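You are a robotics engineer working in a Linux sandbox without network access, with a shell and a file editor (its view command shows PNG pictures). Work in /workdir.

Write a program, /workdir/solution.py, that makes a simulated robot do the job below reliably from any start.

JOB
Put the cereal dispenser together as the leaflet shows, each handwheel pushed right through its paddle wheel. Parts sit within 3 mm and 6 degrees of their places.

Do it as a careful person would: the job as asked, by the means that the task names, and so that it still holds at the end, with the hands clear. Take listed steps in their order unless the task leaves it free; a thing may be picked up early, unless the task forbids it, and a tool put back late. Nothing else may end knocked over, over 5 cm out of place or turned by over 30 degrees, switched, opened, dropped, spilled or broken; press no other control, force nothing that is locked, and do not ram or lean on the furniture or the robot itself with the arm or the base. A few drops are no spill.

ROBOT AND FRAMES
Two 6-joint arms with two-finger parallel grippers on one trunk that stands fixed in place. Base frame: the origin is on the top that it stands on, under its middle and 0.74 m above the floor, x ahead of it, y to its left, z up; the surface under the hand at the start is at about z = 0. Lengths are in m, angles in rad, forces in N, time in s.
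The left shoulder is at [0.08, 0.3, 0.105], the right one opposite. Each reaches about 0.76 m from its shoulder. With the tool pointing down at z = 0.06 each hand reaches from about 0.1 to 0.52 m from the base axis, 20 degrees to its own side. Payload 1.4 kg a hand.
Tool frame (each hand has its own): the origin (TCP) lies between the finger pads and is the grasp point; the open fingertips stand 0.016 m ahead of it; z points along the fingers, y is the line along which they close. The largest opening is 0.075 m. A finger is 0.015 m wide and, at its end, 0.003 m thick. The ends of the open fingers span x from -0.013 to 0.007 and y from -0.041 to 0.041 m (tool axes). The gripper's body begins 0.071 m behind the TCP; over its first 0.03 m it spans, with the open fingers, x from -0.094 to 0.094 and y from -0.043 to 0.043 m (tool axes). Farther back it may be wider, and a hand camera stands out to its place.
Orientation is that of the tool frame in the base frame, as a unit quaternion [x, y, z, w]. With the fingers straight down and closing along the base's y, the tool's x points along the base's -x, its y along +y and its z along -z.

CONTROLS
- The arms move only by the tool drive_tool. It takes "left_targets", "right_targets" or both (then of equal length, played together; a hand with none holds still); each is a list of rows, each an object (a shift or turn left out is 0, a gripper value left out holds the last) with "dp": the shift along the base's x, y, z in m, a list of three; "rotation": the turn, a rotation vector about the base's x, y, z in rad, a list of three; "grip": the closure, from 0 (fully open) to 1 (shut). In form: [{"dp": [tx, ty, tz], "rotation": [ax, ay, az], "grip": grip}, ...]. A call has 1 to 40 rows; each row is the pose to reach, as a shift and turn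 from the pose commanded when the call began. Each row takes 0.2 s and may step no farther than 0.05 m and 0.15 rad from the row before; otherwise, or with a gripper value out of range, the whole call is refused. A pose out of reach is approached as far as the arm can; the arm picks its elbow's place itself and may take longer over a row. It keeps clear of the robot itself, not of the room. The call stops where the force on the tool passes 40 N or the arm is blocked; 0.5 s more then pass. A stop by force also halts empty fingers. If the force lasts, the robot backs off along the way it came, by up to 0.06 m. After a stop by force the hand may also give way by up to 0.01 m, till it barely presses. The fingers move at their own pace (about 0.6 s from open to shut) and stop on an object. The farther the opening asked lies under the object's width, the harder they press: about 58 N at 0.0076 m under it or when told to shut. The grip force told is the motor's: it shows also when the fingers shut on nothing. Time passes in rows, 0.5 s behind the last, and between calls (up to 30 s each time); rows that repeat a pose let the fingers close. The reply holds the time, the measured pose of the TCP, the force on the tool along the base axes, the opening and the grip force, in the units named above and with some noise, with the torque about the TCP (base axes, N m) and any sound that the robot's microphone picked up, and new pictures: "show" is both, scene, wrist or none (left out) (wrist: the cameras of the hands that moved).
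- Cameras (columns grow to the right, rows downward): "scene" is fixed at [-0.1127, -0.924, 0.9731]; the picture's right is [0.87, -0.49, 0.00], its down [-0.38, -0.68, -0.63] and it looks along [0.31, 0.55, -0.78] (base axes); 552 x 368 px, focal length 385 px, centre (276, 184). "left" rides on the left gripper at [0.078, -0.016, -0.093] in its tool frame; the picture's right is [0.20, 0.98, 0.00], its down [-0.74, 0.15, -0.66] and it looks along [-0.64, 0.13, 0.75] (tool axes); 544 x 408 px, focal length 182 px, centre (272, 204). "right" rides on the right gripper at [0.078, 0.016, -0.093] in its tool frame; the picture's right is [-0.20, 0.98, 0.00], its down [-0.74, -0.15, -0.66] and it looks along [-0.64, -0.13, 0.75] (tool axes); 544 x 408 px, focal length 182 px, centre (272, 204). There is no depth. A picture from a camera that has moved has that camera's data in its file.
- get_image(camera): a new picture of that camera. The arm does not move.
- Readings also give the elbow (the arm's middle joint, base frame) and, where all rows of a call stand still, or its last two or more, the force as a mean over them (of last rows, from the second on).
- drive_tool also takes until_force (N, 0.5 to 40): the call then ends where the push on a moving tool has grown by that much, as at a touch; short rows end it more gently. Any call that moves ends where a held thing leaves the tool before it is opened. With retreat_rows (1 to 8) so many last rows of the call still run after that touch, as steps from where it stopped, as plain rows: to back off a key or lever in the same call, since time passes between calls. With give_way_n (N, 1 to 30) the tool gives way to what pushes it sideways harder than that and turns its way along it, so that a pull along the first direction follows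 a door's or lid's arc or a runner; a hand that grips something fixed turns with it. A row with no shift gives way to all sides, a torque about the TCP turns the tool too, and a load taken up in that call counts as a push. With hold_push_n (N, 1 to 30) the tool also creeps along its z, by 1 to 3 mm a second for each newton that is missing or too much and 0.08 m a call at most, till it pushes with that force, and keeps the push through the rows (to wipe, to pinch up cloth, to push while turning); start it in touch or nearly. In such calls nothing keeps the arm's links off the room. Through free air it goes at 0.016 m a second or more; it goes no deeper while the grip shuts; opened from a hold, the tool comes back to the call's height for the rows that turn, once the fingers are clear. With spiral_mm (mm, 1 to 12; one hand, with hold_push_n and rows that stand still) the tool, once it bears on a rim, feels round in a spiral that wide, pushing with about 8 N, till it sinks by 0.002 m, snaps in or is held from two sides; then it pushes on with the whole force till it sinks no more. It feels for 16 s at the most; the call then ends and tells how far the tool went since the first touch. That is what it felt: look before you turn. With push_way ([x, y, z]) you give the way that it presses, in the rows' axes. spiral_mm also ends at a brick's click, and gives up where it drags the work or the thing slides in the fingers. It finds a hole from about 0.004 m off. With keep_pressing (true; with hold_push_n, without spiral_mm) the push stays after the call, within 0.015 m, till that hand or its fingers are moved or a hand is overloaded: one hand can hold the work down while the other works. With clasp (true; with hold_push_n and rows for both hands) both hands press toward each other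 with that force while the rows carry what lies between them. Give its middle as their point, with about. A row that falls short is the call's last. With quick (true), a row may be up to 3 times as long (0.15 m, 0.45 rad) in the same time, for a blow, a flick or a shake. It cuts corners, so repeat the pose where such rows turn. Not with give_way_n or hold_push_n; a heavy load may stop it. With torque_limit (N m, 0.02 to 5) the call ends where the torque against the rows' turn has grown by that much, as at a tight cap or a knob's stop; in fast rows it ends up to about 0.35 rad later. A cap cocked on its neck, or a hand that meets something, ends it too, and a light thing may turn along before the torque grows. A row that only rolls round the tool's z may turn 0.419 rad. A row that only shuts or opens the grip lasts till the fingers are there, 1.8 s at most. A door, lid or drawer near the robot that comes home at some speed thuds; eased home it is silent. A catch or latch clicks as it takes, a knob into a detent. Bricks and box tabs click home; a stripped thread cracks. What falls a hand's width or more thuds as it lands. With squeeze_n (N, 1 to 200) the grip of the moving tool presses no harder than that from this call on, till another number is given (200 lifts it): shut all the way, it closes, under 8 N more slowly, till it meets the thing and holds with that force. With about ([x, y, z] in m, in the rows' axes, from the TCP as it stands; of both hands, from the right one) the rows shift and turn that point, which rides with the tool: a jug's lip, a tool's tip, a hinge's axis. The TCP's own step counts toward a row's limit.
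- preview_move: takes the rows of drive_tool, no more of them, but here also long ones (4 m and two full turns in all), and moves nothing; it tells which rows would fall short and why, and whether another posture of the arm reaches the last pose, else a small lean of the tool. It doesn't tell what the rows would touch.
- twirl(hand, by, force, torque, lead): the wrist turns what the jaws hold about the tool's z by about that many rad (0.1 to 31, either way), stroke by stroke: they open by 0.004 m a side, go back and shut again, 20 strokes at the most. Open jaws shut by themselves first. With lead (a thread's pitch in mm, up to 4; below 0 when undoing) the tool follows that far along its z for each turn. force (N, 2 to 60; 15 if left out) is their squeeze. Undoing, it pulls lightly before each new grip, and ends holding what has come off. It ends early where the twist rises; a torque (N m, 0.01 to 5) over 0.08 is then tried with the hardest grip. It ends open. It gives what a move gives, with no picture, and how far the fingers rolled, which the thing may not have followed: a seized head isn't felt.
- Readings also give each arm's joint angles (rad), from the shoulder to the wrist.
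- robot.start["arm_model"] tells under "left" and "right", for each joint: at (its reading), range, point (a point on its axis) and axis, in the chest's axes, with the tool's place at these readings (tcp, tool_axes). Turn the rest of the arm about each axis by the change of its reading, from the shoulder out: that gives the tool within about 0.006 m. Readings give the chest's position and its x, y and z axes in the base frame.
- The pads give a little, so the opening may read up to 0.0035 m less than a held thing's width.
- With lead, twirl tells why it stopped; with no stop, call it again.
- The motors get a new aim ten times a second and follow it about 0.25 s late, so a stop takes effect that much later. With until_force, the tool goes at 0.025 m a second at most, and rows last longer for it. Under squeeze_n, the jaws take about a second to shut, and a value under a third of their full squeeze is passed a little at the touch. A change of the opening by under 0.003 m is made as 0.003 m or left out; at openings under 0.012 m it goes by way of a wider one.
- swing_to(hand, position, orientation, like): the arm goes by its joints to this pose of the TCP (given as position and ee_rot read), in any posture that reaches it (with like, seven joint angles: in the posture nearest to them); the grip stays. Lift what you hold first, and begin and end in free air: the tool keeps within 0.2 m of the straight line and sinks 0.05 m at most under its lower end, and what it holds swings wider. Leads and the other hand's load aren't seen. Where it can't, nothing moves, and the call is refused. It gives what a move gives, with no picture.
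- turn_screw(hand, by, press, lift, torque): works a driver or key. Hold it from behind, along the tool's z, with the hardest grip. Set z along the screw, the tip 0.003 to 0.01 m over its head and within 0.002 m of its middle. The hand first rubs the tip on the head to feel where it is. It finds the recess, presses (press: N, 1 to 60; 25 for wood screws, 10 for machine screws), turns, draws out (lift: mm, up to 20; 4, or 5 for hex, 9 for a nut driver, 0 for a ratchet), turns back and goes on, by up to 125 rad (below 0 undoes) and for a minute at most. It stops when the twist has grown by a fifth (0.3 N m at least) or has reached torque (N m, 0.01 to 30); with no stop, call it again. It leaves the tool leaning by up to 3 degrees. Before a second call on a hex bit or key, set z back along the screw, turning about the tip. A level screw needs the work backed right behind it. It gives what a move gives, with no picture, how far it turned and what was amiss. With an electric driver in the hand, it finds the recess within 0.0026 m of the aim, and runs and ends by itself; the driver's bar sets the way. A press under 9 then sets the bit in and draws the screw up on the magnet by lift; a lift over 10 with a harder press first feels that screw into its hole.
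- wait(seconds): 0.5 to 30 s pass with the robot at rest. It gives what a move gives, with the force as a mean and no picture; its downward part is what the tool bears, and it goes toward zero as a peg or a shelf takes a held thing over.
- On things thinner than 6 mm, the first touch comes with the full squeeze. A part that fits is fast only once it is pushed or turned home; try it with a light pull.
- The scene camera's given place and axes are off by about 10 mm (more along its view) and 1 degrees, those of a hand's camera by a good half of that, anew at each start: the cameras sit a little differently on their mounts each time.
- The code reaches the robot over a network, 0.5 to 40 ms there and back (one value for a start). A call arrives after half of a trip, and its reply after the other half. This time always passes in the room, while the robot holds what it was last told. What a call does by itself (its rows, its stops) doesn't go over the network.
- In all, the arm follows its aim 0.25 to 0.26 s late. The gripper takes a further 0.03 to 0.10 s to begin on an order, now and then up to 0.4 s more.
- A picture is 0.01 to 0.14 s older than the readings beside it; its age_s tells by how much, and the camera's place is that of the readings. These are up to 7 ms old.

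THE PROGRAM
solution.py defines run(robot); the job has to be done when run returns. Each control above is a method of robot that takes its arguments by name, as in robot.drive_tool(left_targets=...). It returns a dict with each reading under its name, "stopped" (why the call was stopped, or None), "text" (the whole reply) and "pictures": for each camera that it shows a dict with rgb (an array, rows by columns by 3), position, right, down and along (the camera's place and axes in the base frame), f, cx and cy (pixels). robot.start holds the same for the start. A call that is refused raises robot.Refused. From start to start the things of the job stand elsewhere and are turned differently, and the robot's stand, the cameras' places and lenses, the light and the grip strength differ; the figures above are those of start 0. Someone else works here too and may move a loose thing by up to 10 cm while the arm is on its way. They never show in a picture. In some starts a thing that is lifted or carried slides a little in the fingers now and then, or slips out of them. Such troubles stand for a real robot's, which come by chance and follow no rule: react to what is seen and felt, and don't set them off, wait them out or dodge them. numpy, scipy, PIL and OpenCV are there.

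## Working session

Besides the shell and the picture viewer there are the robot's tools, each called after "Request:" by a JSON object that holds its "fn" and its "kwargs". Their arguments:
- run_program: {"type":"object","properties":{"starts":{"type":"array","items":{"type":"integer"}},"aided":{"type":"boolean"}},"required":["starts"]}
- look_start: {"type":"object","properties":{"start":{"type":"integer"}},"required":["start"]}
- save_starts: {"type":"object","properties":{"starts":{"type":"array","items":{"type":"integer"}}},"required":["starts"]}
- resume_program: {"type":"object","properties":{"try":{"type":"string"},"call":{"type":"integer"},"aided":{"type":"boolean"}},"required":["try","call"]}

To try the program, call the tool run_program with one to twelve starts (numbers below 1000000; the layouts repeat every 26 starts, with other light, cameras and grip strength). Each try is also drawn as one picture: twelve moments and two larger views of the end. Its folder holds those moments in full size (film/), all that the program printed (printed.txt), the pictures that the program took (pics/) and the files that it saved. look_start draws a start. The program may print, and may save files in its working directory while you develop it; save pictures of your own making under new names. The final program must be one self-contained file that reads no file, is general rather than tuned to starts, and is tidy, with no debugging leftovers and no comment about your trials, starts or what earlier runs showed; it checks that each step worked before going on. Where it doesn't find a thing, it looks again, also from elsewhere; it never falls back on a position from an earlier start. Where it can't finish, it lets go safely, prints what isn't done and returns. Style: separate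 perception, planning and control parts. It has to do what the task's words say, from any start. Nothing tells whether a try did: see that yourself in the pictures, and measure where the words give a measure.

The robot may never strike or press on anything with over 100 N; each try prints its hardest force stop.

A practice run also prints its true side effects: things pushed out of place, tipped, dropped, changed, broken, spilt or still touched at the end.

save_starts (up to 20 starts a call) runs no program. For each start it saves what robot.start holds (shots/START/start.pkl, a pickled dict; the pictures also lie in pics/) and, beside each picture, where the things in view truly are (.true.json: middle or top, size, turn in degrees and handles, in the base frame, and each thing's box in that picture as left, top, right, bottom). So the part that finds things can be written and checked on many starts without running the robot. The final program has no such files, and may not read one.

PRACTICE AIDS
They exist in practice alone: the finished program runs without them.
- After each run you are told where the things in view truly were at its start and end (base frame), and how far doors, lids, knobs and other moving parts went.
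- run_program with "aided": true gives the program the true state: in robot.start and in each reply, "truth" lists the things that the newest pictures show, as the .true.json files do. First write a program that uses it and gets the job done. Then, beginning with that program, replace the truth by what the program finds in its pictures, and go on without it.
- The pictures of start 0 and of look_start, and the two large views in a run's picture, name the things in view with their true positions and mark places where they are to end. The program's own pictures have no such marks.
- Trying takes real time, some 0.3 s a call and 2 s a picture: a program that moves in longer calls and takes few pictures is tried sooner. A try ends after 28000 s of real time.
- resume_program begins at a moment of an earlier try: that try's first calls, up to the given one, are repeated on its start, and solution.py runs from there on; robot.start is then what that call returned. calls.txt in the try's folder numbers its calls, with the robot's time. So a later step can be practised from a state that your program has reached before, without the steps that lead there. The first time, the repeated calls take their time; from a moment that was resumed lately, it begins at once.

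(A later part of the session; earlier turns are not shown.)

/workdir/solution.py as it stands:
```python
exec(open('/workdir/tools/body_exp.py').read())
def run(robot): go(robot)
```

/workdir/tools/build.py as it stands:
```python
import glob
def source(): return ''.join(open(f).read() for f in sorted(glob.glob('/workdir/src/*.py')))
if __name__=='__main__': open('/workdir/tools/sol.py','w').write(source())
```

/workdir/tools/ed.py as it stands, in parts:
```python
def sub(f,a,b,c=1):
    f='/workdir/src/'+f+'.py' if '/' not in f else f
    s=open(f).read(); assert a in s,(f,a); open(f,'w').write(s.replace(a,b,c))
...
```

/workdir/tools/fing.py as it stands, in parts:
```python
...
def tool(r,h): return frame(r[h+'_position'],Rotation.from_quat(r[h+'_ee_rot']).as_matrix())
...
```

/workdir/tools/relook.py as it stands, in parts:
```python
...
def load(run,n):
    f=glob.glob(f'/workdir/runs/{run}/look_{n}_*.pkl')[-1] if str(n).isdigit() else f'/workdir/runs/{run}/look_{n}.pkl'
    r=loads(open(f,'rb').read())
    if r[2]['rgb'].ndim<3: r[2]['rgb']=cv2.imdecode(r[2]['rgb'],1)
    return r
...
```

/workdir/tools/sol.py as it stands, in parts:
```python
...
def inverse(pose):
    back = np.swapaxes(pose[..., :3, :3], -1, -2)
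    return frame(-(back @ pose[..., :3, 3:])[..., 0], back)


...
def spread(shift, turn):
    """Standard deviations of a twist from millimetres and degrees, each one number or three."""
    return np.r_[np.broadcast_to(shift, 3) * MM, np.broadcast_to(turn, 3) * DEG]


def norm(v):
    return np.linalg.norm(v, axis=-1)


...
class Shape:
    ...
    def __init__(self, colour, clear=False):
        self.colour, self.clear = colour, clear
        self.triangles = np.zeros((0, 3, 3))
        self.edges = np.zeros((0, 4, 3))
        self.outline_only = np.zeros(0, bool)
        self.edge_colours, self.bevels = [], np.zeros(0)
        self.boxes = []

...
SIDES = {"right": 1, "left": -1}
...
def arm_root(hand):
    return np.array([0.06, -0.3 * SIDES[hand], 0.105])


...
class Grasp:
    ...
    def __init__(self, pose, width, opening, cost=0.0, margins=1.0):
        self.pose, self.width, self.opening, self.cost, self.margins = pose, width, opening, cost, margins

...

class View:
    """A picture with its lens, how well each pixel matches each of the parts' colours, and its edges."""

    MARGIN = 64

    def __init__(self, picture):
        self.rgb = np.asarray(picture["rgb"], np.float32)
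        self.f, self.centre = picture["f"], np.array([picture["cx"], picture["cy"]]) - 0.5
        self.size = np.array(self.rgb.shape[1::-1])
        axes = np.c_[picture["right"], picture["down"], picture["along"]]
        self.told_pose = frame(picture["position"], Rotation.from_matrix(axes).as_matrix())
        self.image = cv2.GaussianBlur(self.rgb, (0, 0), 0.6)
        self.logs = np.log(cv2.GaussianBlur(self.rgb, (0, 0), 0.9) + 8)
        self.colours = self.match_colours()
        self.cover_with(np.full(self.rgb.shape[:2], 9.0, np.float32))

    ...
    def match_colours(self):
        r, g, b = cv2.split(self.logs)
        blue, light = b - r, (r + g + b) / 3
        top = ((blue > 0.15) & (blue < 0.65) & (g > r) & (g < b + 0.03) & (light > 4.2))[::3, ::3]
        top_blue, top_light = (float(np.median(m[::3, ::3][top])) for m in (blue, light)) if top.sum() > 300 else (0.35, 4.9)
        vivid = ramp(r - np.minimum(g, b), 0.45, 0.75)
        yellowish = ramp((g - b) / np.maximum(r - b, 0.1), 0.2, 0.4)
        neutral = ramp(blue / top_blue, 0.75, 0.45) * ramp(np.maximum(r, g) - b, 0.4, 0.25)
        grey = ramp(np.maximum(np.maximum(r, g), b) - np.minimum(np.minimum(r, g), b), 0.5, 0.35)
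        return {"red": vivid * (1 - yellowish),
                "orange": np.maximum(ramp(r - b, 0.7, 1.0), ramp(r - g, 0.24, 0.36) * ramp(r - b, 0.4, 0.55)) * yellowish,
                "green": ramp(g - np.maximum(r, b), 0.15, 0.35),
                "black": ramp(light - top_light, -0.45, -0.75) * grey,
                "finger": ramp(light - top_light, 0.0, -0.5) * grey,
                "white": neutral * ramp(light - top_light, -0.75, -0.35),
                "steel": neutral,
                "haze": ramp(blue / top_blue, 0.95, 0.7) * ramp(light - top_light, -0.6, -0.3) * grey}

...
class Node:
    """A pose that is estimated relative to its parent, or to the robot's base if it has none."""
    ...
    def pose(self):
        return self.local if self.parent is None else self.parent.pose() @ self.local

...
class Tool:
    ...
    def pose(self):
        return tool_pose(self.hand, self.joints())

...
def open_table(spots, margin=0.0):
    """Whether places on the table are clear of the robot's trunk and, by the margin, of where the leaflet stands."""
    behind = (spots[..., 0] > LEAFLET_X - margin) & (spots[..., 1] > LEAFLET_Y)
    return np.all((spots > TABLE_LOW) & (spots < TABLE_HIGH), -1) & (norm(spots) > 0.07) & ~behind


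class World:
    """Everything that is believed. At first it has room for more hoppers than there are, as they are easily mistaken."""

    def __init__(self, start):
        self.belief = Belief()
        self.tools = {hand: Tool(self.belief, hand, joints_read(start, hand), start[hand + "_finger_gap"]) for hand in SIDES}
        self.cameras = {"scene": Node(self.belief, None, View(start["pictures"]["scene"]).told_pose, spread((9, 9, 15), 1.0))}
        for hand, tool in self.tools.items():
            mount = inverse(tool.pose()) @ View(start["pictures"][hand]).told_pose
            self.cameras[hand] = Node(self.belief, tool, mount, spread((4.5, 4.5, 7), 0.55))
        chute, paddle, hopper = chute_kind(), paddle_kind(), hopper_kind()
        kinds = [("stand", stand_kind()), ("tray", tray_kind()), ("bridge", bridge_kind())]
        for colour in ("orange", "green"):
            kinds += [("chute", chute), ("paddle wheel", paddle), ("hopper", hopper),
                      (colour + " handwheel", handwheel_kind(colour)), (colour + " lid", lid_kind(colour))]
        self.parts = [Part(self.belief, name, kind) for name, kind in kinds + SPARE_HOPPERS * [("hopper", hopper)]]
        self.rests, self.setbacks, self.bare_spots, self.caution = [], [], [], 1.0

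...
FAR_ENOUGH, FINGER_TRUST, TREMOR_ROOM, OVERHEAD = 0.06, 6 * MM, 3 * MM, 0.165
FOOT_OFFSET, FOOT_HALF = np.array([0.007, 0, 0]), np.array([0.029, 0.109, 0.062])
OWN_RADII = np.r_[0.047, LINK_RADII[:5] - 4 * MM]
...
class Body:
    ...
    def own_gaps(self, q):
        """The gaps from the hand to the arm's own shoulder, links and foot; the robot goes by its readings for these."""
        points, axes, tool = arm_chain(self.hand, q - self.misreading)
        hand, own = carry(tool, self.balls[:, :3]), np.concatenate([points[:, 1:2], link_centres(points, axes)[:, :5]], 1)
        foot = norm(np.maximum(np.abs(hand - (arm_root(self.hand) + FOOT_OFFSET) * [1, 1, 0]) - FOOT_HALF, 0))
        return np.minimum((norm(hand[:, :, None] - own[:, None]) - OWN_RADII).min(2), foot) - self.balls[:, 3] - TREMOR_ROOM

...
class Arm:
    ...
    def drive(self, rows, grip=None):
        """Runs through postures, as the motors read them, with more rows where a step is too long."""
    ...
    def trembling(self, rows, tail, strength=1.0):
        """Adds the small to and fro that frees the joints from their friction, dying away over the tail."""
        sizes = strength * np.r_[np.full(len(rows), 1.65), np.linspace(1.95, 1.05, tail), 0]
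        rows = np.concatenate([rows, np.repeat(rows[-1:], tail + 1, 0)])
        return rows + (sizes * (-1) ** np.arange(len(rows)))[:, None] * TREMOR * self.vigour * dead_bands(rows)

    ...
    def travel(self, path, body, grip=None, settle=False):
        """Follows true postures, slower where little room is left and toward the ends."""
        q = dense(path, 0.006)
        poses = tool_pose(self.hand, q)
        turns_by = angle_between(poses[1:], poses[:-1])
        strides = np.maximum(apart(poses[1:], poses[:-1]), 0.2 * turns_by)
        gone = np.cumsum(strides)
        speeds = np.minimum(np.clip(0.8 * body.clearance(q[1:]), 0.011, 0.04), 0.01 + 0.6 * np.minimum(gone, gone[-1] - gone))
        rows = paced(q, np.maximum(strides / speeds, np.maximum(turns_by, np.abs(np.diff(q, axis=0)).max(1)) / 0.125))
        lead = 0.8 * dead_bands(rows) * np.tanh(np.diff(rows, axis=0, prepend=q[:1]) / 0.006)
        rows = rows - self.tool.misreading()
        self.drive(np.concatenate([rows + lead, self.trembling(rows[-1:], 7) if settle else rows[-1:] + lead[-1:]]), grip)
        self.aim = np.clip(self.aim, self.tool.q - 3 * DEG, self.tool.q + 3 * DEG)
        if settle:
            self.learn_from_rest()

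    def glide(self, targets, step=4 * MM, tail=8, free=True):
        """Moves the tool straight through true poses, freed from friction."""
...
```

```bash
cd /workdir; cat src/g_sight.py; cat tools/relook.py tools/cast.py tools/white.py; grep -n "def loads" -A22 tools/dev.py
```

```text
# ======================================================================================
# Perception: following and finding the parts in a picture
# ======================================================================================

FIT_FLOOR, FINGER_FLOOR = spread(0.2, 0.12), spread(0.5, 1.0)
STRAYS = {"held": [spread((3, 0.4, 3), (0.7, 5, 0.7)), spread((7, 1, 7), (2.5, 14, 2.5))],
          "lying": [spread((3, 3, 0.3), (0.3, 0.3, 3)), spread((10, 10, 0.3), (0.3, 0.3, 10))],
          "seated": [spread(2, 3), spread(6, 8)]}
ENOUGH_SUPPORT = {"haze": 0.3, "steel": 0.33}


def convincing(fit, strictness=1.0):
    enough = ENOUGH_SUPPORT.get(fit.shape.colour, 0.33) * strictness
    return fit.size >= 14 and fit.support >= enough and not fit.unproven.any()


class Sight:
    """One picture, from the scene camera or a hand's."""

    def __init__(self, world, name, picture):
        self.world, self.name, self.view, self.camera = world, name, View(picture), world.cameras[name]
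        self.tool = world.tools.get(name)
        self.fits = {}

    def seen(self, pose):
        return inverse(self.camera.pose()) @ pose

    def calibrate_mount(self):
        """Learns from the fingers' outline how the camera sits on its gripper; it is least sure along its view."""
        believed, fingers = self.camera.local, finger_shape(self.name, self.tool.opening)
        held = [Screen(part.kind.shape, self.seen(part.pose())) for part in self.world.known() if part.parent is self.tool]
        deviation = np.sqrt(np.diag(self.world.belief.covariance)[self.camera.slots][2])
        tries = []
        for depth in (0, -1.8, 1.8) if deviation > 3 * MM else (0,):
            self.camera.local = believed @ frame(depth * deviation * UP)
            twists = self.tool.twists() - adjoint(self.camera.local) @ self.camera.twists()
            doubt = self.world.belief.doubt(twists, FINGER_FLOOR)
            tries.append((Fit(self.view, fingers, inverse(self.camera.local), doubt, held), self.camera.local, twists))
        fit, local, twists = max(tries, key=lambda entry: entry[0].evidence)
        self.camera.local = local if convincing(fit, 1.3) else believed
        if convincing(fit, 1.3):
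            self.world.belief.learn(twists, fit, FINGER_FLOOR)
        return fit

    def mask_robot(self, cell=4):
        view, balls = self.view, []
        for hand, tool in self.world.tools.items():
            centres, radii = arm_balls(hand, tool.joints(), tool.opening)
            balls += list(np.c_[centres, radii + 9 * MM][-len(LINK_RADII) if hand == self.name else 0:])
            balls += [np.r_[arm_chain(hand, tool.joints())[0][1], 0.075], np.r_[arm_root(hand) - 0.06 * UP, 0.055]]
        centres, radii = carry(self.seen(at()), np.array(balls)[:, :3]), np.array(balls)[:, 3]
        rays = unit(view.rays(np.mgrid[0:view.size[0]:cell, 0:view.size[1]:cell].T + cell / 2)).astype(np.float32)
        along = rays @ centres.T.astype(np.float32)
        touched = (along > 0) & (along ** 2 > norm(centres) ** 2 - radii ** 2) & (norm(centres) > 1.05 * radii)
        depths = np.where(touched, along * rays[..., 2:], 9.0).min(-1).astype(np.float32)
        depths = cv2.resize(depths, view.size, interpolation=cv2.INTER_NEAREST)
        if self.tool:
            gripper = np.zeros(depths.shape, np.uint8)
            view.paint(gripper, carry(inverse(self.camera.local), finger_shape(self.name, self.tool.opening).triangles), 1)
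            depths[cv2.dilate(gripper, np.ones((3, 3), np.uint8)) > 0] = 0
        view.cover_with(depths)

    def in_view(self, part):
        """Roughly how many pixels across the part looks, or 0 if it is out of the picture."""
        middle = carry(self.seen(part.pose()), part.kind.middle)
        slack = np.arcsin(min(part.kind.radius / norm(middle), 1))
        inside = np.all(np.arctan2(np.abs(middle[:2]), middle[2]) < np.arctan(self.view.size / 2 / self.view.f) + slack)
        return 2 * self.view.f * slack * inside

    def screens(self, part):
        mine = carry(self.seen(part.pose()), part.kind.middle)
        found = []
        for other in self.world.known():
            pose = self.seen(other.pose())
            middle = carry(pose, other.kind.middle)
            gap = norm(unit(middle) - unit(mine)) - other.kind.radius / norm(middle) - part.kind.radius / norm(mine)
            if other is not part and gap < 0.1 and not (part.kind.shape.clear and other.kind is part.kind and other.parent is None):
                found.append(Screen(other.kind.shape, pose))
        return found

    def errors(self, part):
        """The twist of a part against the camera for each of the belief's errors."""
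        return part.twists() - adjoint(inverse(self.seen(part.pose()))) @ self.camera.twists()

    def fit(self, part, stray=np.zeros(6), aligned=False):
        doubt = self.world.belief.doubt(self.errors(part), FIT_FLOOR) + part.looseness(stray)
        fit = Fit(self.view, part.kind.shape, self.seen(part.pose()), doubt, self.screens(part), aligned)
        fit.unproven &= not part.seated()
        return fit

    def learn(self, part, fit):
        self.world.belief.learn(self.errors(part), fit, FIT_FLOOR)
        self.fits[part] = fit
        part.credit += fit.evidence
        if self.tool:
            part.misses, part.sightings = 0, part.sightings + 1
        if part.name == "chute" and not part.seated():
            self.check_holes(part)

    def check_holes(self, chute):
        """A chute looks alike from all four sides but for the holes in two walls, which break their even shading."""
        pose = self.seen(chute.pose())
        screens = [Screen(chute.kind.shape, pose)] + self.screens(chute)
        x, z = np.mgrid[-14:15:2, -10:11:2].reshape(2, -1)
        core, smooth = np.hypot(x, z) < 5, np.c_[x ** 0, x, z, x * x, x * z, z * z]
        for k, turn in enumerate(turns(rot_z, 4)):
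            for face, rough, weight in ((29.1, 0.06, 1.0), (25.8, 0.13, 0.4)):
                spots = carry(pose @ turn, np.c_[x, np.full(len(x), face), HOLE_Z + z] * MM)
                shown, pixels = self.view.shows(spots), self.view.pixels(spots)
                for screen in screens:
                    shown[shown] = ~screen.hides(spots[shown])
                sharpness = np.linalg.svd(np.linalg.lstsq(smooth[:, :3], pixels, rcond=None)[0][1:])[1][1]
                if shown[core].all() and shown.mean() > 0.7 and sharpness > 0.22:
                    shades = self.view.sample(self.view.logs, pixels)
                    uneven = norm(shades - smooth @ np.linalg.lstsq(smooth[shown], shades[shown], rcond=None)[0])[core]
                    vote = 2 * ramp(np.log(np.sqrt(np.mean(uneven ** 2)) / rough + 1e-6), -0.6, 0.6) - 1
                    chute.holes_seen += (-1) ** k * vote * weight * min(sharpness / 0.6, 1)
        if chute.holes_seen < 0:
            chute.turn_axes(ACROSS)
            chute.holes_seen *= -1

    def strays(self, part, fit):
        """Ways in which a part may have moved: its pose against its parent, the doubt of that, and how unlikely it is."""
        here, (near, far) = part.local, STRAYS["held" if part.held() else "seated" if part.parent else "lying"]
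        found = [(here, near, 1), (here, far, 2)] + [(part.home, 0.4 * near, 1)] * part.seated()
        if part.held():
            down = unit(-part.parent.pose()[2, :3] * [1, 0, 1])
            found += [(shifted(here, down * slide * MM), 0.4 * near, 1) for slide in (4, 8)]
        if part.held() and not convincing(fit):
            found += [(turned(rot_y(angle * DEG)) @ here, far, 3) for angle in (-50, -25, 25, 50)]
        if fit.support > 0.2 and (part.held() or not part.kind.shape.clear):
            slides = [here @ frame(axis * slide * MM) for axis in np.eye(3)[fit.unproven] for slide in range(-96, 97, 12)]
            fixed = 1 if part.held() else 2
            found += [(pose, near, 2) for pose in slides if abs(pose[fixed, 3] - here[fixed, 3]) < 0.3 * apart(pose, here)]
        return found

    def track_stray(self, part, fit):
        """Takes the part to have moved if that suits the picture clearly better, along the unproven axes if there are any."""
        merit = (lambda tried: tried.proofs[fit.unproven].min()) if fit.unproven.any() else lambda tried: tried.evidence
        here = part.local
        best, least = (here, np.zeros(6)), max(merit(fit), 0)
        for part.local, stray, unlikely in self.strays(part, fit):
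            if part.parent is None and apart(part.local, here) > 0.02 and not self.world.has_room(part):
                continue
            moved = self.fit(part, stray)
            same_size = min(fit.size / max(moved.size, 1), 1) if convincing(fit, 1.15) else 1
            weighed = (same_size * merit(moved) - 1 - 2 * unlikely) / (1 + 0.12 * unlikely)
            if convincing(moved, 1.15) and moved.size > (80 if part.kind.shape.clear else 30) and weighed > least:
                best, least = (part.local, stray), weighed
        part.local = best[0]
        part.loosen(best[1])
        return self.fit(part) if best[1].any() else fit

    def follow(self, part, watched):
        """Corrects the belief by where the part shows. A watched one, or a loose one that fits badly, may have moved."""
        fit = self.fit(part)
        plain, poor = fit.size > 40 and fit.contour.share_seen > 0.45, not convincing(fit, 1.15)
        if part.seated():
            doubted = watched and (part.suspect or not self.world.bears(part)) and (poor or not part.kind.shape.clear)
        else:
            doubted = watched or plain and poor
        if doubted:
            fit = self.track_stray(part, fit)
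        if self.tool:
            part.belied = fit.size > 40 and not convincing(fit, 0.7)
        bound_there = part.seated() and fit.size > 150 if part.kind.shape.clear else part.held()
        if convincing(fit, 0.88 if bound_there else 1.0):
            self.learn(part, fit)
        elif plain:
            part.misses += 1
            part.credit -= 0.2 * fit.size
        return fit

    def unexplained(self, colour, part):
        """The pixels of this colour that belong to neither the robot nor another known part."""
        taken = (self.view.cover < 0.25).astype(np.uint8)
        for other in self.world.known():
            if other is not part and other in self.fits and (other.kind is part.kind or not other.kind.shape.clear):
                self.view.paint(taken, carry(self.seen(other.pose()), other.kind.shape.triangles), 1)
        taken = cv2.dilate(taken, np.ones((5, 5), np.uint8))
        return (self.view.colours[colour] > 0.5) & (taken == 0) & (self.view.cover > 8)

    def on_table(self, pixels, height):
        pose = self.camera.pose()
        rays = self.view.rays(pixels) @ pose[:3, :3].T
        return pose[:3, 3] + rays * ((height - pose[2, 3]) / np.minimum(rays[..., 2:], -1e-3))

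    def seeds(self, part, colour, height):
        """Places at that height over the table where a patch of the colour shows."""
        mask = self.unexplained(colour, part)
        spots = self.on_table(np.c_[columns, rows], height)[:, :2]
        mask[rows, columns] = open_table(spots)
        scale = lambda spot: self.view.f / carry(self.seen(at()), spot)[..., 2].clip(0.05)
        if colour == "haze":
            grid = np.mgrid[0.08:0.57:0.045, -0.8:0.35:0.045, height:1:9].reshape(3, -1).T
            grid = grid[self.view.shows(carry(self.seen(at()), grid)) & (scale(grid) > 270) & open_table(grid[:, :2])]
            pixels = self.view.pixels(carry(self.seen(at()), grid))
            if not len(grid):
                return []
            filled = self.view.sample(cv2.blur(mask.astype(np.float32), (21, 21)), pixels)
            return [grid[k] for k in np.argsort(-filled)[:24] if filled[k] > 0.25]
        _, _, stats, centres = cv2.connectedComponentsWithStats(mask.astype(np.uint8))
        spots = self.on_table(centres[1:], height)
        areas = stats[1:, cv2.CC_STAT_AREA] / scale(spots) ** 2
        fitting = (areas > 1e-4) & (areas < 6 * part.kind.radius ** 2) & (stats[1:, cv2.CC_STAT_AREA] > 15)
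        return [spots[k] for k in np.argsort(-areas) if fitting[k]][:6]

    def guesses(self, part, lies):
        """Poses in which the part might lie by the patches of its colour, the likeliest first."""
        kind, ranked = part.kind, []
        step = np.clip(0.012 / kind.radius, 6 * DEG, 20 * DEG)
        for lie in lies:
            for colour, mark in kind.marks:
                mark = carry(lie, mark)
                for seed in self.seeds(part, colour, mark[2]):
                    distance = carry(self.seen(at()), seed)[2]
                    shifts = shift_grid(np.clip(self.view.f * min(0.5 * kind.radius, 0.03) / distance, 5, 40), 9)
                    best = (0.0, None)
                    for yaw in kind.headings(lie, step):
                        pose = frame(seed - rot_z(yaw) @ mark, rot_z(yaw)) @ lie
                        contour = Contour(self.view, kind.shape, self.seen(pose), [], 50)
                        if contour.share_seen > 0.3 and len(contour.points) > 10:
                            scores = contour.likeness(shifts) / np.sqrt(contour.length.sum())
                            if scores.max() > best[0]:
                                pixel = self.view.pixels(carry(self.seen(at()), seed)) + shifts[scores.argmax()]
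                                best = (scores.max(), shifted(pose, self.on_table(pixel, mark[2]) - seed))
                    if best[1] is not None:
                        ranked.append(best)
        return [pose for _, pose in sorted(ranked, key=lambda guess: -guess[0])]

    def find(self, part, lies):
        """Looks all over the picture for a part that is not where it was believed to be."""
        best, before = None, (part.parent, part.local, part.known, part.misses, self.world.belief.covariance.copy())
        for guess in self.guesses(part, lies)[:2 + len(lies)]:
            part.lay(guess, 8, 6)
            mistaken = not self.tool and any(kind is part.kind and apart(pose, guess) < 0.04 for kind, pose in self.world.bare_spots)
            if not mistaken and self.world.has_room(part):
                fit = self.fit(part, aligned=True)
                likely = convincing(fit, 1.2) and fit.contour.share_seen > 0.3
                if likely and open_table((self.camera.pose() @ fit.pose)[:2, 3]) and (best is None or fit.evidence > best[0].evidence):
                    best = (fit, guess)
        part.parent, part.local, part.known, part.misses, self.world.belief.covariance = before
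        if best:
            part.lay(best[1], 100, 30)
            part.sightings = part.credit = part.holes_seen = 0
            self.learn(part, best[0])
        return best is not None


class Eyes:
    """Takes pictures and keeps the belief about the parts up to date."""

    def __init__(self, robot, world):
        self.robot, self.world, self.views = robot, world, {}

    def would_show(self, hand, tool, parts):
        """How much of each of these parts' edges a hand's camera would see from a tool pose."""
        mount = self.world.cameras[hand].local
        poses = {part: inverse(mount) @ (part.local if part.parent is self.world.tools[hand] else inverse(tool) @ part.pose())
                 for part in self.world.known() if part.parent or part in parts}
        screens = {part: Screen(part.kind.shape, pose) for part, pose in poses.items()}
        return np.array([Contour(self.views[hand], part.kind.shape, poses[part],
                                 [screens[other] for other in screens if other is not part], 40).length.sum() for part in parts])

    def look(self, camera, watched=()):
        return self.study(camera, self.robot.get_image(camera=camera)["pictures"][camera], watched)

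    def study(self, camera, picture, watched=()):
        sight = Sight(self.world, camera, picture)
        if sight.tool:
            sight.calibrate_mount()
        sight.mask_robot()
        self.views[camera] = sight.view
        faint = lambda part: part.kind.shape.colour in ENOUGH_SUPPORT
        for part in sorted(self.world.known(), key=lambda part: (part in watched, faint(part), -sight.in_view(part))):
            if sight.in_view(part) > 15 and (sight.tool or not part.kind.shape.clear):
                sight.follow(part, part in watched)
        absent = set()
        for part in sorted(self.world.parts, key=lambda part: (faint(part), not part.known)):
            if any(other.parent is part for other in sight.fits):
                part.misses = 0
            astray = part.known and part.misses and part.parent is None and part not in sight.fits
            if (astray or not part.known) and (sight.tool or not part.kind.shape.clear):
                if part.kind in absent or not sight.find(part, part.kind.lies if part.fallen else part.kind.lies[:1]):
                    absent.add(part.kind)
                    if part.known and part.misses > 1 and sight.tool:
                        self.world.forget(part)
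        self.world.drop_phantoms()
        return sight
"""relook.py run n[,n..] [scale] [box] : redo looks offline and draw them"""
exec(open('/workdir/tools/dev.py').read())
def load(run,n):
    f=glob.glob(f'/workdir/runs/{run}/look_{n}_*.pkl')[-1] if str(n).isdigit() else f'/workdir/runs/{run}/look_{n}.pkl'
    r=loads(open(f,'rb').read())
    if r[2]['rgb'].ndim<3: r[2]['rgb']=cv2.imdecode(r[2]['rgb'],1)
    return r
def redo(run,n):
    W,cam,pic,watched,T=load(run,n); tried={}; fol=Sight.follow
    def fol2(s,part,w):
        f=fol(s,part,w); tried[part]=f; return f
    Sight.follow=fol2; s=Eyes(None,W).study(cam,pic,watched); Sight.follow=fol
    tried.update(s.fits); return W,s,tried,watched,T
if __name__=='__main__':
    run=min(glob.glob('/workdir/runs/%s*'%sys.argv[1]),key=len).split('/')[-1]; ims=[]
    sc=float(sys.argv[3]) if len(sys.argv)>3 else 1
    box=None if len(sys.argv)<5 else 'fit' if sys.argv[4]=='fit' else [int(v) for v in sys.argv[4].split(',')]
    for n in sys.argv[2].split(','):
        W,s,tried,watched,T=redo(run,n)
        print(n,' '.join('%s%s %.2f/%d'%('' if p in s.fits else '!',short(p),f.support,f.size) for p,f in tried.items() if f.size))
        fs=[f for p,f in tried.items() if box!='fit' or p is watched[0]]
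        ims.append(draw(s.view,fs if not os.environ.get('RAW') or box=='fit' else [],sc,box,text=n))
    sheet(ims,int(os.environ.get('COLS',min(len(ims),3 if sc!=1 else 2))))
import sys
sys.argv=['x']
exec(open('/workdir/tools/relook.py').read().split("if __name__")[0])
seen={}; out=[]
for d in sorted(glob.glob('/workdir/runs/0*_start*')):
    s=int(d.split('start')[1])
    if s in seen or not os.path.exists(d+'/look_0_scene.pkl'): continue
    try: row=[load(d.split('/')[-1],'0_'+c)[2] for c in('scene','left','right')]
    except Exception as e: continue
    seen[s]=1; vals=[]
    for pic in row:
        v=View(pic); px=np.mgrid[0:v.size[0]:4,0:v.size[1]:4].reshape(2,-1).T
        rays=v.rays(px)@v.told_pose[:3,:3].T; spots=v.told_pose[:3,3]+rays*(-v.told_pose[2,3]/np.minimum(rays[:,2:],-1e-3))
        m=open_table(spots[:,:2]); L=v.logs[px[m,1],px[m,0]]; L=L[L.mean(1)>4.2]
        blue=L[:,2]-L[:,0]; hi=np.percentile(blue,75); sel=np.abs(blue-hi)<0.06
        vals+=[np.median(blue[sel]),np.median((L[:,1]-(L[:,0]+L[:,2])/2)[sel]),np.median(L[sel].mean(1)),sel.mean(),m.mean()]
    out.append([s]+vals)
out=np.array(out); np.save('/tmp/cast.npy',out); np.set_printoptions(precision=2,suppress=True,linewidth=200)
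print(len(out))
for q in (0,1,5,25,50,75,95,99,100): print(q,np.percentile(out[:,1:],q,axis=0))
print(out[np.argsort(out[:,[1,6,11]].min(1))[:8]]); print(out[np.argsort(-out[:,[1,6,11]].max(1))[:4]])
print(np.corrcoef(out[:,[1,6,11]].T))
import sys
args=sys.argv[1:]; sys.argv=['x']
exec(open('/workdir/tools/relook.py').read().split("if __name__")[0])
ims=[]
for a in args:
    run,n=a.split(':'); W,cam,pic,watched,T=load(run,n); v=View(pic)
    r,g,b=cv2.split(v.logs); blue,light=b-r,(r+g+b)/3
    top=((blue>0.15)&(blue<0.65)&(g>r)&(g<b+0.03)&(light>4.2))
    print(a,cam,'top',top.mean().round(2),np.median(blue[top]).round(2),np.median(light[top]).round(2))
    for t in T or []:
        if 'chute' in t['name']:
            P=carry(inverse(W.cameras[cam].pose()),np.array([t['centre']])); px=v.pixels(P)[0].astype(int)
            if 0<=px[0]<v.size[0] and 0<=px[1]<v.size[1]:
                sl=np.s_[max(px[1]-6,0):px[1]+7,max(px[0]-6,0):px[0]+7]
                print('   chute',px,v.rgb[sl].reshape(-1,3).mean(0).round(),'blue',np.median(blue[sl]).round(2),'light',np.percentile(light[sl],[10,50,90]).round(2),'white',v.colours['white'][sl].mean().round(2))
    im=np.zeros((408,552*2,3),np.uint8); h,w=v.rgb.shape[:2]; im[:h,:w]=v.rgb; im[:h,552:552+w]=(v.colours['white']*255)[...,None]; ims.append(im)
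cv2.imwrite('/workdir/view/a.png',np.concatenate(ims)[...,::-1])
40:def loads(b):
41-    o=U(io.BytesIO(b)).load()
42-    if isinstance(o,tuple): o[0].__dict__.setdefault('bare_spots',[])
43-    if isinstance(o,Job):
44-        o.world.setbacks=[x if isinstance(x,tuple) else (x,1.8) for x in o.world.__dict__.get('setbacks',[])]
45-        if hasattr(o,'arms'):
46-            o.hands={}
47-            for n,a in o.__dict__.pop('arms').items():
48-                h=o.hands[n]=Hand.__new__(Hand); h.__dict__.update(world=o.world,eyes=o.eyes,name=n,arm=a,tool=a.tool,gripped=None); a.__dict__.setdefault('vigour',np.ones(6))
49-        o.__dict__.setdefault('shaken',[]); o.__dict__.setdefault('impasses',0)
50-        if o.planner:
51-            o.world.__dict__.setdefault('bare_spots',[])
52-            for a,b in zip(o.planner.seats,leaflet_seats(o.world)): a.__dict__.update({k:v for k,v in b.__dict__.items() if k not in("part","support") and not(k=='sound' and hasattr(a,k))})
53-    return o
54-def checkpoint(job,tag=''):
55-    for h in job.hands.values(): h.arm.reply={k:v for k,v in h.arm.reply.items() if k!='pictures'}
56-    v=job.eyes.views; job.eyes.views={}
57-    open('cp_%d.pkl'%REC.n,'wb').write(dumps(job,job.world)); log('CHECKPOINT',tag); job.eyes.views=v
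58-def short(p): return ''.join(w[:2] for w in p.name.split())
59-def true_of(p,W):
60-    T=getattr(REC,'T',None)
61-    if not T: return None
62-    REC.truth.update({t['name']:t for t in T if 'stand' in t['name']}); st=REC.truth.get('dispenser stand'); c=[t for t in T if TN.get(t['name'])==p.name]
```

```bash
cd /workdir; export OMP_NUM_THREADS=1 OPENBLAS_NUM_THREADS=1; python3 - <<'E'
import numpy as np
np.set_printoptions(precision=2,suppress=True,linewidth=200)
o=np.load('/tmp/cast.npy'); print(len(o))
for q in (0,1,5,25,50,75,95,99,100): print(q,np.percentile(o[:,1:],q,axis=0))
print(o[np.argsort(o[:,[1,6,11]].min(1))[:12]]); print(o[np.argsort(-o[:,[1,6,11]].max(1))[:4]])
E
python3 tools/white.py 092_start396:0_scene 092_start396:0_right; ls runs/092_start396 | head -30; ls runs/092_start396 | wc -l
```

```text
137
0 [ 0.04 -0.02  4.86  0.56  0.04  0.04 -0.02  4.76  0.65  0.3   0.06 -0.01  4.77  0.5   0.52]
1 [ 0.08 -0.01  4.88  0.57  0.13  0.08 -0.02  4.78  0.67  0.3   0.08 -0.01  4.87  0.5   0.52]
5 [ 0.11 -0.01  4.93  0.6   0.2   0.11 -0.01  4.82  0.68  0.3   0.1  -0.    4.93  0.52  0.53]
25 [0.17 0.01 5.02 0.69 0.29 0.16 0.01 4.95 0.72 0.31 0.18 0.01 5.06 0.59 0.53]
50 [0.2  0.02 5.09 0.74 0.33 0.21 0.02 5.03 0.77 0.32 0.22 0.02 5.12 0.64 0.53]
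75 [0.25 0.02 5.14 0.76 0.39 0.26 0.03 5.1  0.84 0.32 0.26 0.02 5.2  0.73 0.54]
95 [0.31 0.03 5.22 0.79 0.51 0.33 0.03 5.2  0.92 0.32 0.3  0.04 5.29 0.82 0.65]
99 [0.36 0.04 5.29 0.79 0.55 0.4  0.05 5.28 0.96 0.33 0.32 0.05 5.33 0.84 0.65]
100 [0.4  0.05 5.31 0.79 0.59 0.41 0.06 5.29 0.98 0.33 0.34 0.05 5.38 0.85 0.65]
[[324.     0.04   0.02   5.09   0.76   0.27   0.16   0.02   4.78   0.79   0.3    0.17   0.03   5.06   0.57   0.53]
 [325.     0.08   0.03   5.28   0.73   0.43   0.04   0.03   4.94   0.72   0.32   0.1    0.04   5.31   0.64   0.53]
 [400.     0.16   0.02   5.12   0.7    0.54   0.17   0.02   5.06   0.89   0.32   0.06   0.01   5.09   0.54   0.53]
 [397.     0.19   0.03   5.05   0.74   0.33   0.12   0.02   5.04   0.69   0.32   0.07   0.01   5.15   0.8    0.53]
 [345.     0.08   0.02   5.04   0.78   0.35   0.17   0.04   5.16   0.74   0.31   0.08   0.01   5.11   0.73   0.53]
 [344.     0.08   0.01   5.07   0.69   0.38   0.11   0.05   4.94   0.85   0.32   0.18   0.04   4.95   0.64   0.53]
 [306.     0.14   0.01   5.18   0.75   0.5    0.08   0.01   5.19   0.82   0.3    0.1    0.02   4.98   0.58   0.53]
 [339.     0.17   0.02   5.08   0.7    0.33   0.08   0.     4.9    0.77   0.31   0.11  -0.     5.07   0.8    0.64]
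 [294.     0.32   0.03   4.98   0.79   0.32   0.09  -0.01   4.85   0.74   0.32   0.26   0.02   5.07   0.82   0.65]
 [ 22.     0.14   0.03   4.93   0.73   0.33   0.17   0.02   4.85   0.75   0.32   0.09   0.02   5.13   0.85   0.6 ]
 [396.     0.09   0.01   4.99   0.61   0.39   0.11   0.01   5.04   0.83   0.32   0.1    0.     4.93   0.61   0.53]
 [348.     0.21   0.03   4.96   0.76   0.29   0.23   0.02   5.16   0.83   0.32   0.09   0.     5.23   0.54   0.53]]
[[375.     0.25   0.02   5.02   0.63   0.27   0.41   0.03   5.1    0.7    0.32   0.24   0.     5.25   0.68   0.65]
 [343.     0.29   0.03   5.04   0.59   0.44   0.41   0.03   5.03   0.81   0.3    0.31   0.05   5.13   0.69   0.53]
 [332.     0.4    0.01   4.99   0.65   0.33   0.29  -0.     5.02   0.82   0.3    0.25   0.     4.92   0.59   0.53]
 [ 11.     0.22   0.03   5.14   0.75   0.23   0.37   0.04   4.97   0.74   0.32   0.25   0.03   5.23   0.7    0.64]]
092_start396:0_scene scene top 0.0 nan nan
   chute [302 225] [126. 114.  99.] blue -0.23 light [4.38 4.79 5.05] white 0.91
   chute [392 123] [119. 107.  93.] blue -0.23 light [4.39 4.69 5.09] white 0.9
092_start396:0_right right top 0.0 nan nan
calls.txt
cp_118.pkl
cp_206.pkl
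cp_263.pkl
cp_54.pkl
film
film.png
log.txt
look_0_left.pkl
look_0_right.pkl
look_0_scene.pkl
look_100_right.pkl
look_114_right.pkl
look_118_right.pkl
look_11_right.pkl
look_120_right.pkl
look_123_left.pkl
look_126_right.pkl
look_128_right.pkl
look_129_scene.pkl
look_132_left.pkl
look_134_left.pkl
look_137_right.pkl
look_139_right.pkl
look_13_right.pkl
look_140_scene.pkl
look_142_right.pkl
look_145_left.pkl
look_148_right.pkl
look_151_left.pkl
121
numpy/_core/fromnumeric.py:3860: RuntimeWarning: Mean of empty slice.
  return _methods._mean(a, axis=axis, dtype=dtype,
numpy/_core/_methods.py:144: RuntimeWarning: invalid value encountered in divide
  ret = ret.dtype.type(ret / rcount)
```

View /workdir/view/a.png

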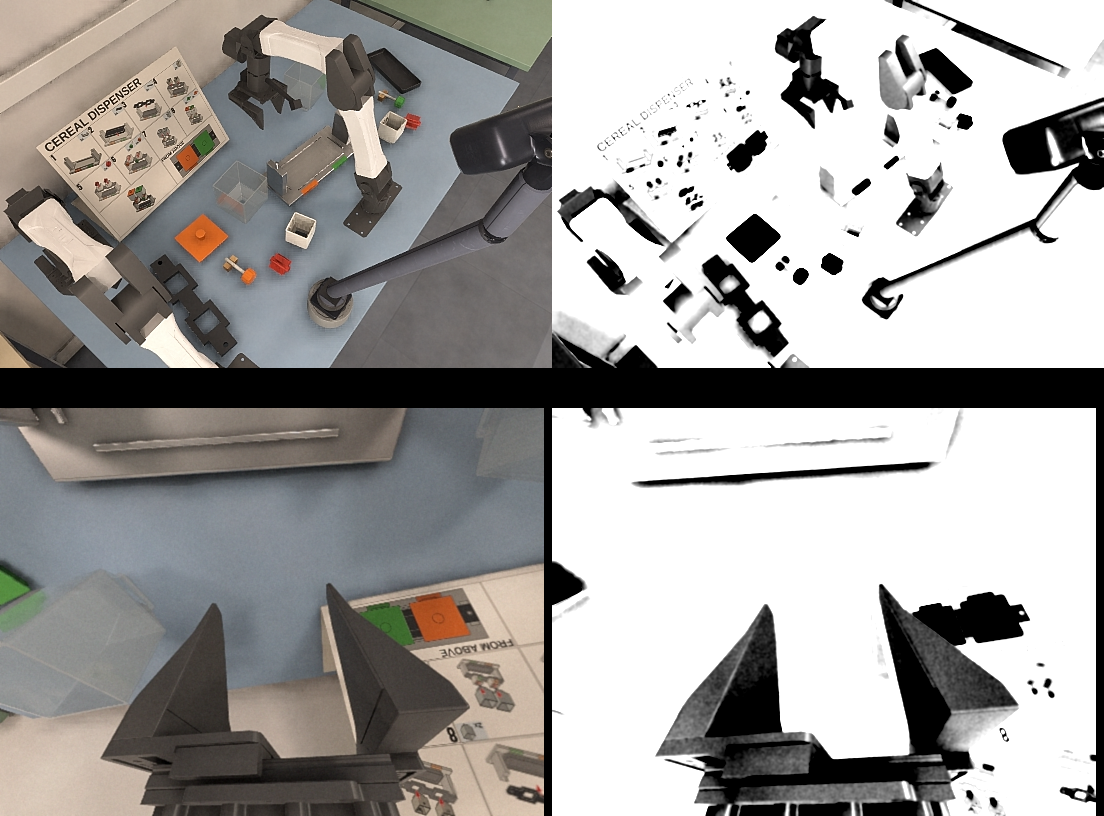

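```bash
cd /workdir; export OMP_NUM_THREADS=1 OPENBLAS_NUM_THREADS=1; cp -r src old/src093; cat tools/ed.py; python3 - <<'E'
exec(open('tools/ed.py').read())
sub('e_fit','''    def __init__(self, picture):
        self.rgb''','''    def __init__(self, picture, cast=0.0):
        self.rgb''')
sub('e_fit','''0.9) + 8)
''','''0.9) + 8) - np.float32(cast)
''')
sub('e_fit','''if top.sum() > 300 else (0.35, 4.9)''','''if top.sum() > 300 else (TABLE_BLUE, 4.9)''')
sub('e_fit','''top = ((blue > 0.15) & (blue < 0.65) & (g > r)''','''top = ((np.abs(blue - TABLE_BLUE) < 0.1) & (g > r)''')
sub('e_fit','''class View:
    """A picture with its lens''','''TABLE_BLUE = 0.23


class View:
    """A picture with its lens''')
sub('f_world','''class World:
    """Everything''','''def colour_cast(view):
    """How the light and the camera tint a picture, as logarithms of red, green and blue; the blue table tells that."""
    pixels, place = np.mgrid[0:view.size[0]:4, 0:view.size[1]:4].reshape(2, -1).T, view.told_pose[:3, 3]
    rays, shades = view.rays(pixels) @ view.told_pose[:3, :3].T, view.logs[pixels[:, 1], pixels[:, 0]]
    spots = place - rays * place[2] / np.minimum(rays[:, 2:], -1e-3)
    shades = shades[open_table(spots[:, :2]) & (shades.mean(1) > 4.2)]
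    if len(shades) < 50:
        return np.zeros(3)
    blue = shades[:, 2] - shades[:, 0]
    cast = np.median(shades[np.abs(blue - np.percentile(blue, 75)) < 0.06], 0) - [-TABLE_BLUE / 2, 0.02, TABLE_BLUE / 2]
    return cast - cast.mean()


class World:
    """Everything''')
sub('f_world','''        self.cameras = {"scene": Node(self.belief, None, View(start["pictures"]["scene"]).told_pose, spread((9, 9, 15), 1.0))}
''','''        views = {name: View(start["pictures"][name]) for name in ("scene", *SIDES)}
        self.casts = {name: colour_cast(view) for name, view in views.items()}
        self.cameras = {"scene": Node(self.belief, None, views["scene"].told_pose, spread((9, 9, 15), 1.0))}
''')
sub('f_world','''inverse(tool.pose()) @ View(start["pictures"][hand]).told_pose''','''inverse(tool.pose()) @ views[hand].told_pose''')
sub('g_sight','''name, View(picture), world.cameras[name]''','''name, View(picture, world.casts[name]), world.cameras[name]''')
sub('j_room','''FOOT_OFFSET, FOOT_HALF = np.array([0.007, 0, 0]), np.array([0.029, 0.109, 0.062])''','''FOOT_CENTRE, FOOT_HALF = np.array([0.067, 0.3, 0]), np.array([0.029, 0.109, 0.062])''')
sub('j_room','''shoulder, links and foot; the robot''','''shoulder and links, and to both arms' feet; the robot''')
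sub('j_room','''        foot = norm(np.maximum(np.abs(hand - (arm_root(self.hand) + FOOT_OFFSET) * [1, 1, 0]) - FOOT_HALF, 0))
''','''        foot = norm(np.maximum(np.abs(np.where([0, 1, 0], np.abs(hand), hand) - FOOT_CENTRE) - FOOT_HALF, 0))
''')
sub('m_control','''        self.drive(np.concatenate([rows + lead, self.trembling(rows[-1:], 7) if settle else rows[-1:] + lead[-1:]]), grip)
''','''        try:
            self.drive(np.concatenate([rows + lead, self.trembling(rows[-1:], 7) if settle else rows[-1:] + lead[-1:]]), grip)
        except Cramped:
            self.drive(rows[np.argmin(norm(rows - self.tool.q))::-1][:5])
            raise
''')
sub('m_control','''"""Follows true postures, slower where little room is left and toward the ends."""''','''"""Follows true postures, slower where little room is left and toward the ends; it backs out of too tight a place."""''')
E
grep -n "FOOT_OFFSET" -r src tools/*.py | grep -v sol.py; grep -n "View(" src/*.py tools/dev.py; python3 tools/build.py; sed -n 1,40p tools/dev.py; sed -n 58,140p tools/dev.py
```

```text
def sub(f,a,b,c=1):
    f='/workdir/src/'+f+'.py' if '/' not in f else f
    s=open(f).read(); assert a in s,(f,a); open(f,'w').write(s.replace(a,b,c))
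def cut(f,a,b,new):
    """replace from the start of a up to (not including) b"""
    f='/workdir/src/'+f+'.py'; s=open(f).read(); i=s.index(a); j=s.index(b,i+1) if b else len(s); open(f,'w').write(s[:i]+new+s[j:])
src/f_world.py:210:        views = {name: View(start["pictures"][name]) for name in ("scene", *SIDES)}
src/g_sight.py:23:        self.world, self.name, self.view, self.camera = world, name, View(picture, world.casts[name]), world.cameras[name]
tools/dev.py:135:        job.eyes.views={h:View(pickle.load(open('/workdir/shots/0/start.pkl','rb'))['pictures'][h]) for h in SIDES}
"""Dev harness: exec'd by solution.py. Logs calls, pictures and checkpoints."""
import os
os.environ['OMP_NUM_THREADS']='1'; os.environ['OPENBLAS_NUM_THREADS']='1'
import sys,pickle,time,json,io,types,copy
sys.path.insert(0,'/workdir/tools')
exec(open('/workdir/tools/dbg.py').read())
import sol
class Rec:
    def __init__(s,robot,n=0): s.r=robot; s.n=n; s.start=robot.start; s.Refused=robot.Refused; s.truth={}; s.T=None; s.t=0; s.last=None
    def __getattr__(s,k):
        if k.startswith('__'): raise AttributeError(k)
        f=getattr(s.r,k)
        def g(**kw):
            r=f(**kw); s.n+=1; s.t=r.get('t',s.t); s.last=r
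            if r.get('truth') and r.get('pictures'): s.T=r['truth']
            if k=='drive_tool':
                with open('moves.pkl','ab') as o: pickle.dump((s.n,kw,{a:b for a,b in r.items() if a not in('pictures','truth')}),o)
                if r['stopped'] or 'short' in r['text'] or 'sound' in r['text'].lower(): log('  TEXT',r['stopped'],' | '.join([l for l in r['text'].split('\n') if not l.startswith(('left_','right_','chest','t:','truth','left joints','right joints'))][:3]))
            return r
        return g
REC=None
World.caution=1.0; Part.sightings=Part.credit=Part.holes_seen=Part.times_moved=0; Part.fallen=Part.belied=Part.suspect=False; Part.home=property(lambda s:s.__dict__.get('home',s.local),lambda s,v:s.__dict__.__setitem__('home',v)); Part.grasp=None; Grasp.margins=1.0
def log(*a):
    with open('log.txt','a') as o: print('%3d %5.0f'%(REC.n,REC.t),*a,file=o)
class P(pickle.Pickler):
    def persistent_id(s,o):
        if isinstance(o,Rec): return 'robot'
        if isinstance(o,Kind): return 'kind:'+KN[id(o)]
KN={}
KINDS={}
def kinds():
    if not KINDS:
        KINDS.update({'stand':stand_kind(),'tray':tray_kind(),'bridge':bridge_kind(),'chute':chute_kind(),'paddle wheel':paddle_kind(),'hopper':hopper_kind()})
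        for c in('orange','green'): KINDS[c+' handwheel']=handwheel_kind(c); KINDS[c+' lid']=lid_kind(c)
    return KINDS
class U(pickle.Unpickler):
    def persistent_load(s,p): return REC if p=='robot' else kinds()[p[5:]]
def dumps(o,world):
    KN.update({id(p.kind):p.name for p in world.parts}); b=io.BytesIO(); P(b).dump(o); return b.getvalue()
def loads(b):
def short(p): return ''.join(w[:2] for w in p.name.split())
def true_of(p,W):
    T=getattr(REC,'T',None)
    if not T: return None
    REC.truth.update({t['name']:t for t in T if 'stand' in t['name']}); st=REC.truth.get('dispenser stand'); c=[t for t in T if TN.get(t['name'])==p.name]
    if not c or not st: return None
    S=frame((*st['centre'][:2],0),rot_z(st['yaw']*DEG)); m=carry(inverse(W.named('stand')[0].pose()),p.middle())
    t=min(c,key=lambda t:norm(carry(inverse(S),np.array(t['centre']))-m))
    return carry(inverse(S),np.array(t['centre'])),t,st,m
def truth(p,W):
    r=true_of(p,W)
    if r is None: return ''
    x,t,st,m=r
    return 'T %s yaw %d tilt %d z %s bel %s st %s'%((x/MM).round(1),t['yaw']-st['yaw'],t['tilt'],t['foot_top_z'],((m-x)/MM).round(0),st['centre'][:2])
def wrap(cls,name,after=None,before=None):
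    f=getattr(cls,name)
    def g(self,*a,**k):
        if before: before(self,*a,**k)
        r=f(self,*a,**k)
        if after: after(self,r,*a,**k)
        return r
    setattr(cls,name,g)
class Enough(Exception): pass
sol.print=lambda *a,**k: None if str(a[0]).startswith('Trying') else print(*a,**k)
def hook(steps):
    study=Eyes.study
    def study2(self,camera,picture,watched=()):
        T=getattr(REC,'T',None) if REC.n else REC.start.get('truth')
        with open('look_%d_%s.pkl'%(REC.n,camera),'wb') as o: o.write(dumps((self.world,camera,{**picture,'rgb':cv2.imencode('.png',picture['rgb'])[1]},list(watched),T),self.world))
        t=time.time(); tried={}; fol=Sight.follow; known=set(self.world.known())
        def fol2(s,part,w):
            f=fol(s,part,w); tried[part]=f; return f
        Sight.follow=fol2
        try: s=study(self,camera,picture,watched)
        finally: Sight.follow=fol
        out=''
        for p in self.world.parts:
            f=s.fits.get(p) or tried.get(p)
            if f is not None and (p in watched or f is not tried.get(p) or (p not in s.fits and p.misses)):
                out+=' %s%s %.2f/%d'%('!' if p not in s.fits else '+' if f is not tried.get(p) else '',short(p),f.support,f.size)
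            if self.robot is not None and self.world.rests and (p in known)!=p.known: log('FOUND' if p.known else 'LOST',p.name,camera,(p.middle()/MM).round(),truth(p,self.world))
        log(' look',camera,out)
        return s
    Eyes.study=study2
    def gl(self,r,targets,*a,**k):
        e=offset(targets[-1],self.tool.pose()); R=targets[-1][:3,:3]
        log('  glide err',(R@e[:3]/MM).round(1),(R@e[3:]/DEG).round(1),'F',self.reply[self.hand+'_contact_force'])
    wrap(Arm,'glide',gl); wrap(Arm,'haul',gl)
    wrap(Arm,'grip',lambda self,r,o:log('  grip %.0f -> %.1f'%(o/MM,self.tool.opening/MM)))
    wrap(Seat,'misfit',lambda self,r,gap:log('   misfit@%.0f %.1f %.1f'%(gap/MM,r[0]/MM,r[1]/MM),(offset(self.pose_at(gap),self.part.pose())/spread(1,1)).round(1)))
    def fd(self,r,part,seat,aside,gap,dip=0):
        T=REC.T; R=seat.place().supports[-1].pose()[:3,:3].T; tc=[t for t in T if 'chute' in t['name']]; th=[t for t in T if TN.get(t['name'])==part.name]; x=''
        if tc and th:
            th=th[0]; tc=min(tc,key=lambda t:norm(np.array(t['centre'])-th['centre'])); v=R@(np.array(th['centre'])-tc['centre'])/MM
            x='true %.1f cht %d hwt %d z %d x %.1f'%(-v[1]-10.3+18*np.sin(tc['tilt']*DEG),tc['tilt'],th['tilt'],th['centre'][2]*1000,v[0])
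        log(' FEED to %.0f aside %s -> %.1f tilt %.1f'%(gap/MM,(R@aside/MM).round().astype(int),r[0]/MM,r[1]/DEG),x)
    wrap(Hand,'feed',fd)
    wrap(Arm,'sweep',lambda self,r,p:log('  circle',len(p),'F',self.reply[self.hand+'_contact_force']))
    wrap(Job,'verify',None,lambda self,seat,shown:log('  verify',short(seat.part),shown,'%.2f'%seat.fault()))
    def done(self,r,m):
        p=m.part; log('  DONE',p.name,(offset(m.seat.local,p.local)/spread(1,1)).round(1) if m.seat and p.parent else '',truth(p,self.world))
    def mv(self,m):
        REC.move=m; log('MOVE',m.part.name,m.take.hand,'%.1f'%m.cost,'seat' if m.seat else m.put.place.pose[:2,3],joints_for(m.take.hand,m.take.tool)/DEG//1,joints_for(m.put.hand,m.put.tool)/DEG//1,'plan %.0fs'%(time.process_time()-REC.t0))
    wrap(Job,'carry_out',done,mv)
    def st(self):
        checkpoint(self); REC.t0=time.process_time(); REC.steps=getattr(REC,'steps',0)+1 if 'steps' in REC.__dict__ else 1
        if REC.steps>steps: raise Enough()
    wrap(Job,'step',None,st)
    wrap(Hand,'push_again',lambda self,r,seat,hold:log('  PUSHED',seat.part.name),lambda self,seat,hold:log('PUSH',seat.part.name,self.name,joints_for(self.name,hold)/DEG//1))
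    def rec(self):
        m=REC.__dict__.get('move'); log('TROUBLE',sys.exc_info()[1],truth(m.part,self.world) if m else '')
    wrap(Job,'recover',None,rec)
def dev_run(robot,resume=None,steps=99):
    global REC
    hook(steps); REC=Rec(robot,resume[1] if resume else 0)
    if resume:
        job=loads(open(min(glob.glob('/workdir/runs/%s*/cp_%d.pkl'%resume),key=len),'rb').read()); Job.survey=lambda s:None
        job.eyes.views={h:View(pickle.load(open('/workdir/shots/0/start.pkl','rb'))['pictures'][h]) for h in SIDES}
    else: job=Job(REC)
    try:
        try: job.assemble(); log('FINISHED')
        except (DeadEnd,Trouble,robot.Refused) as r: log('STOPPING',r)
        job.finish(); job.eyes.look('scene')
```

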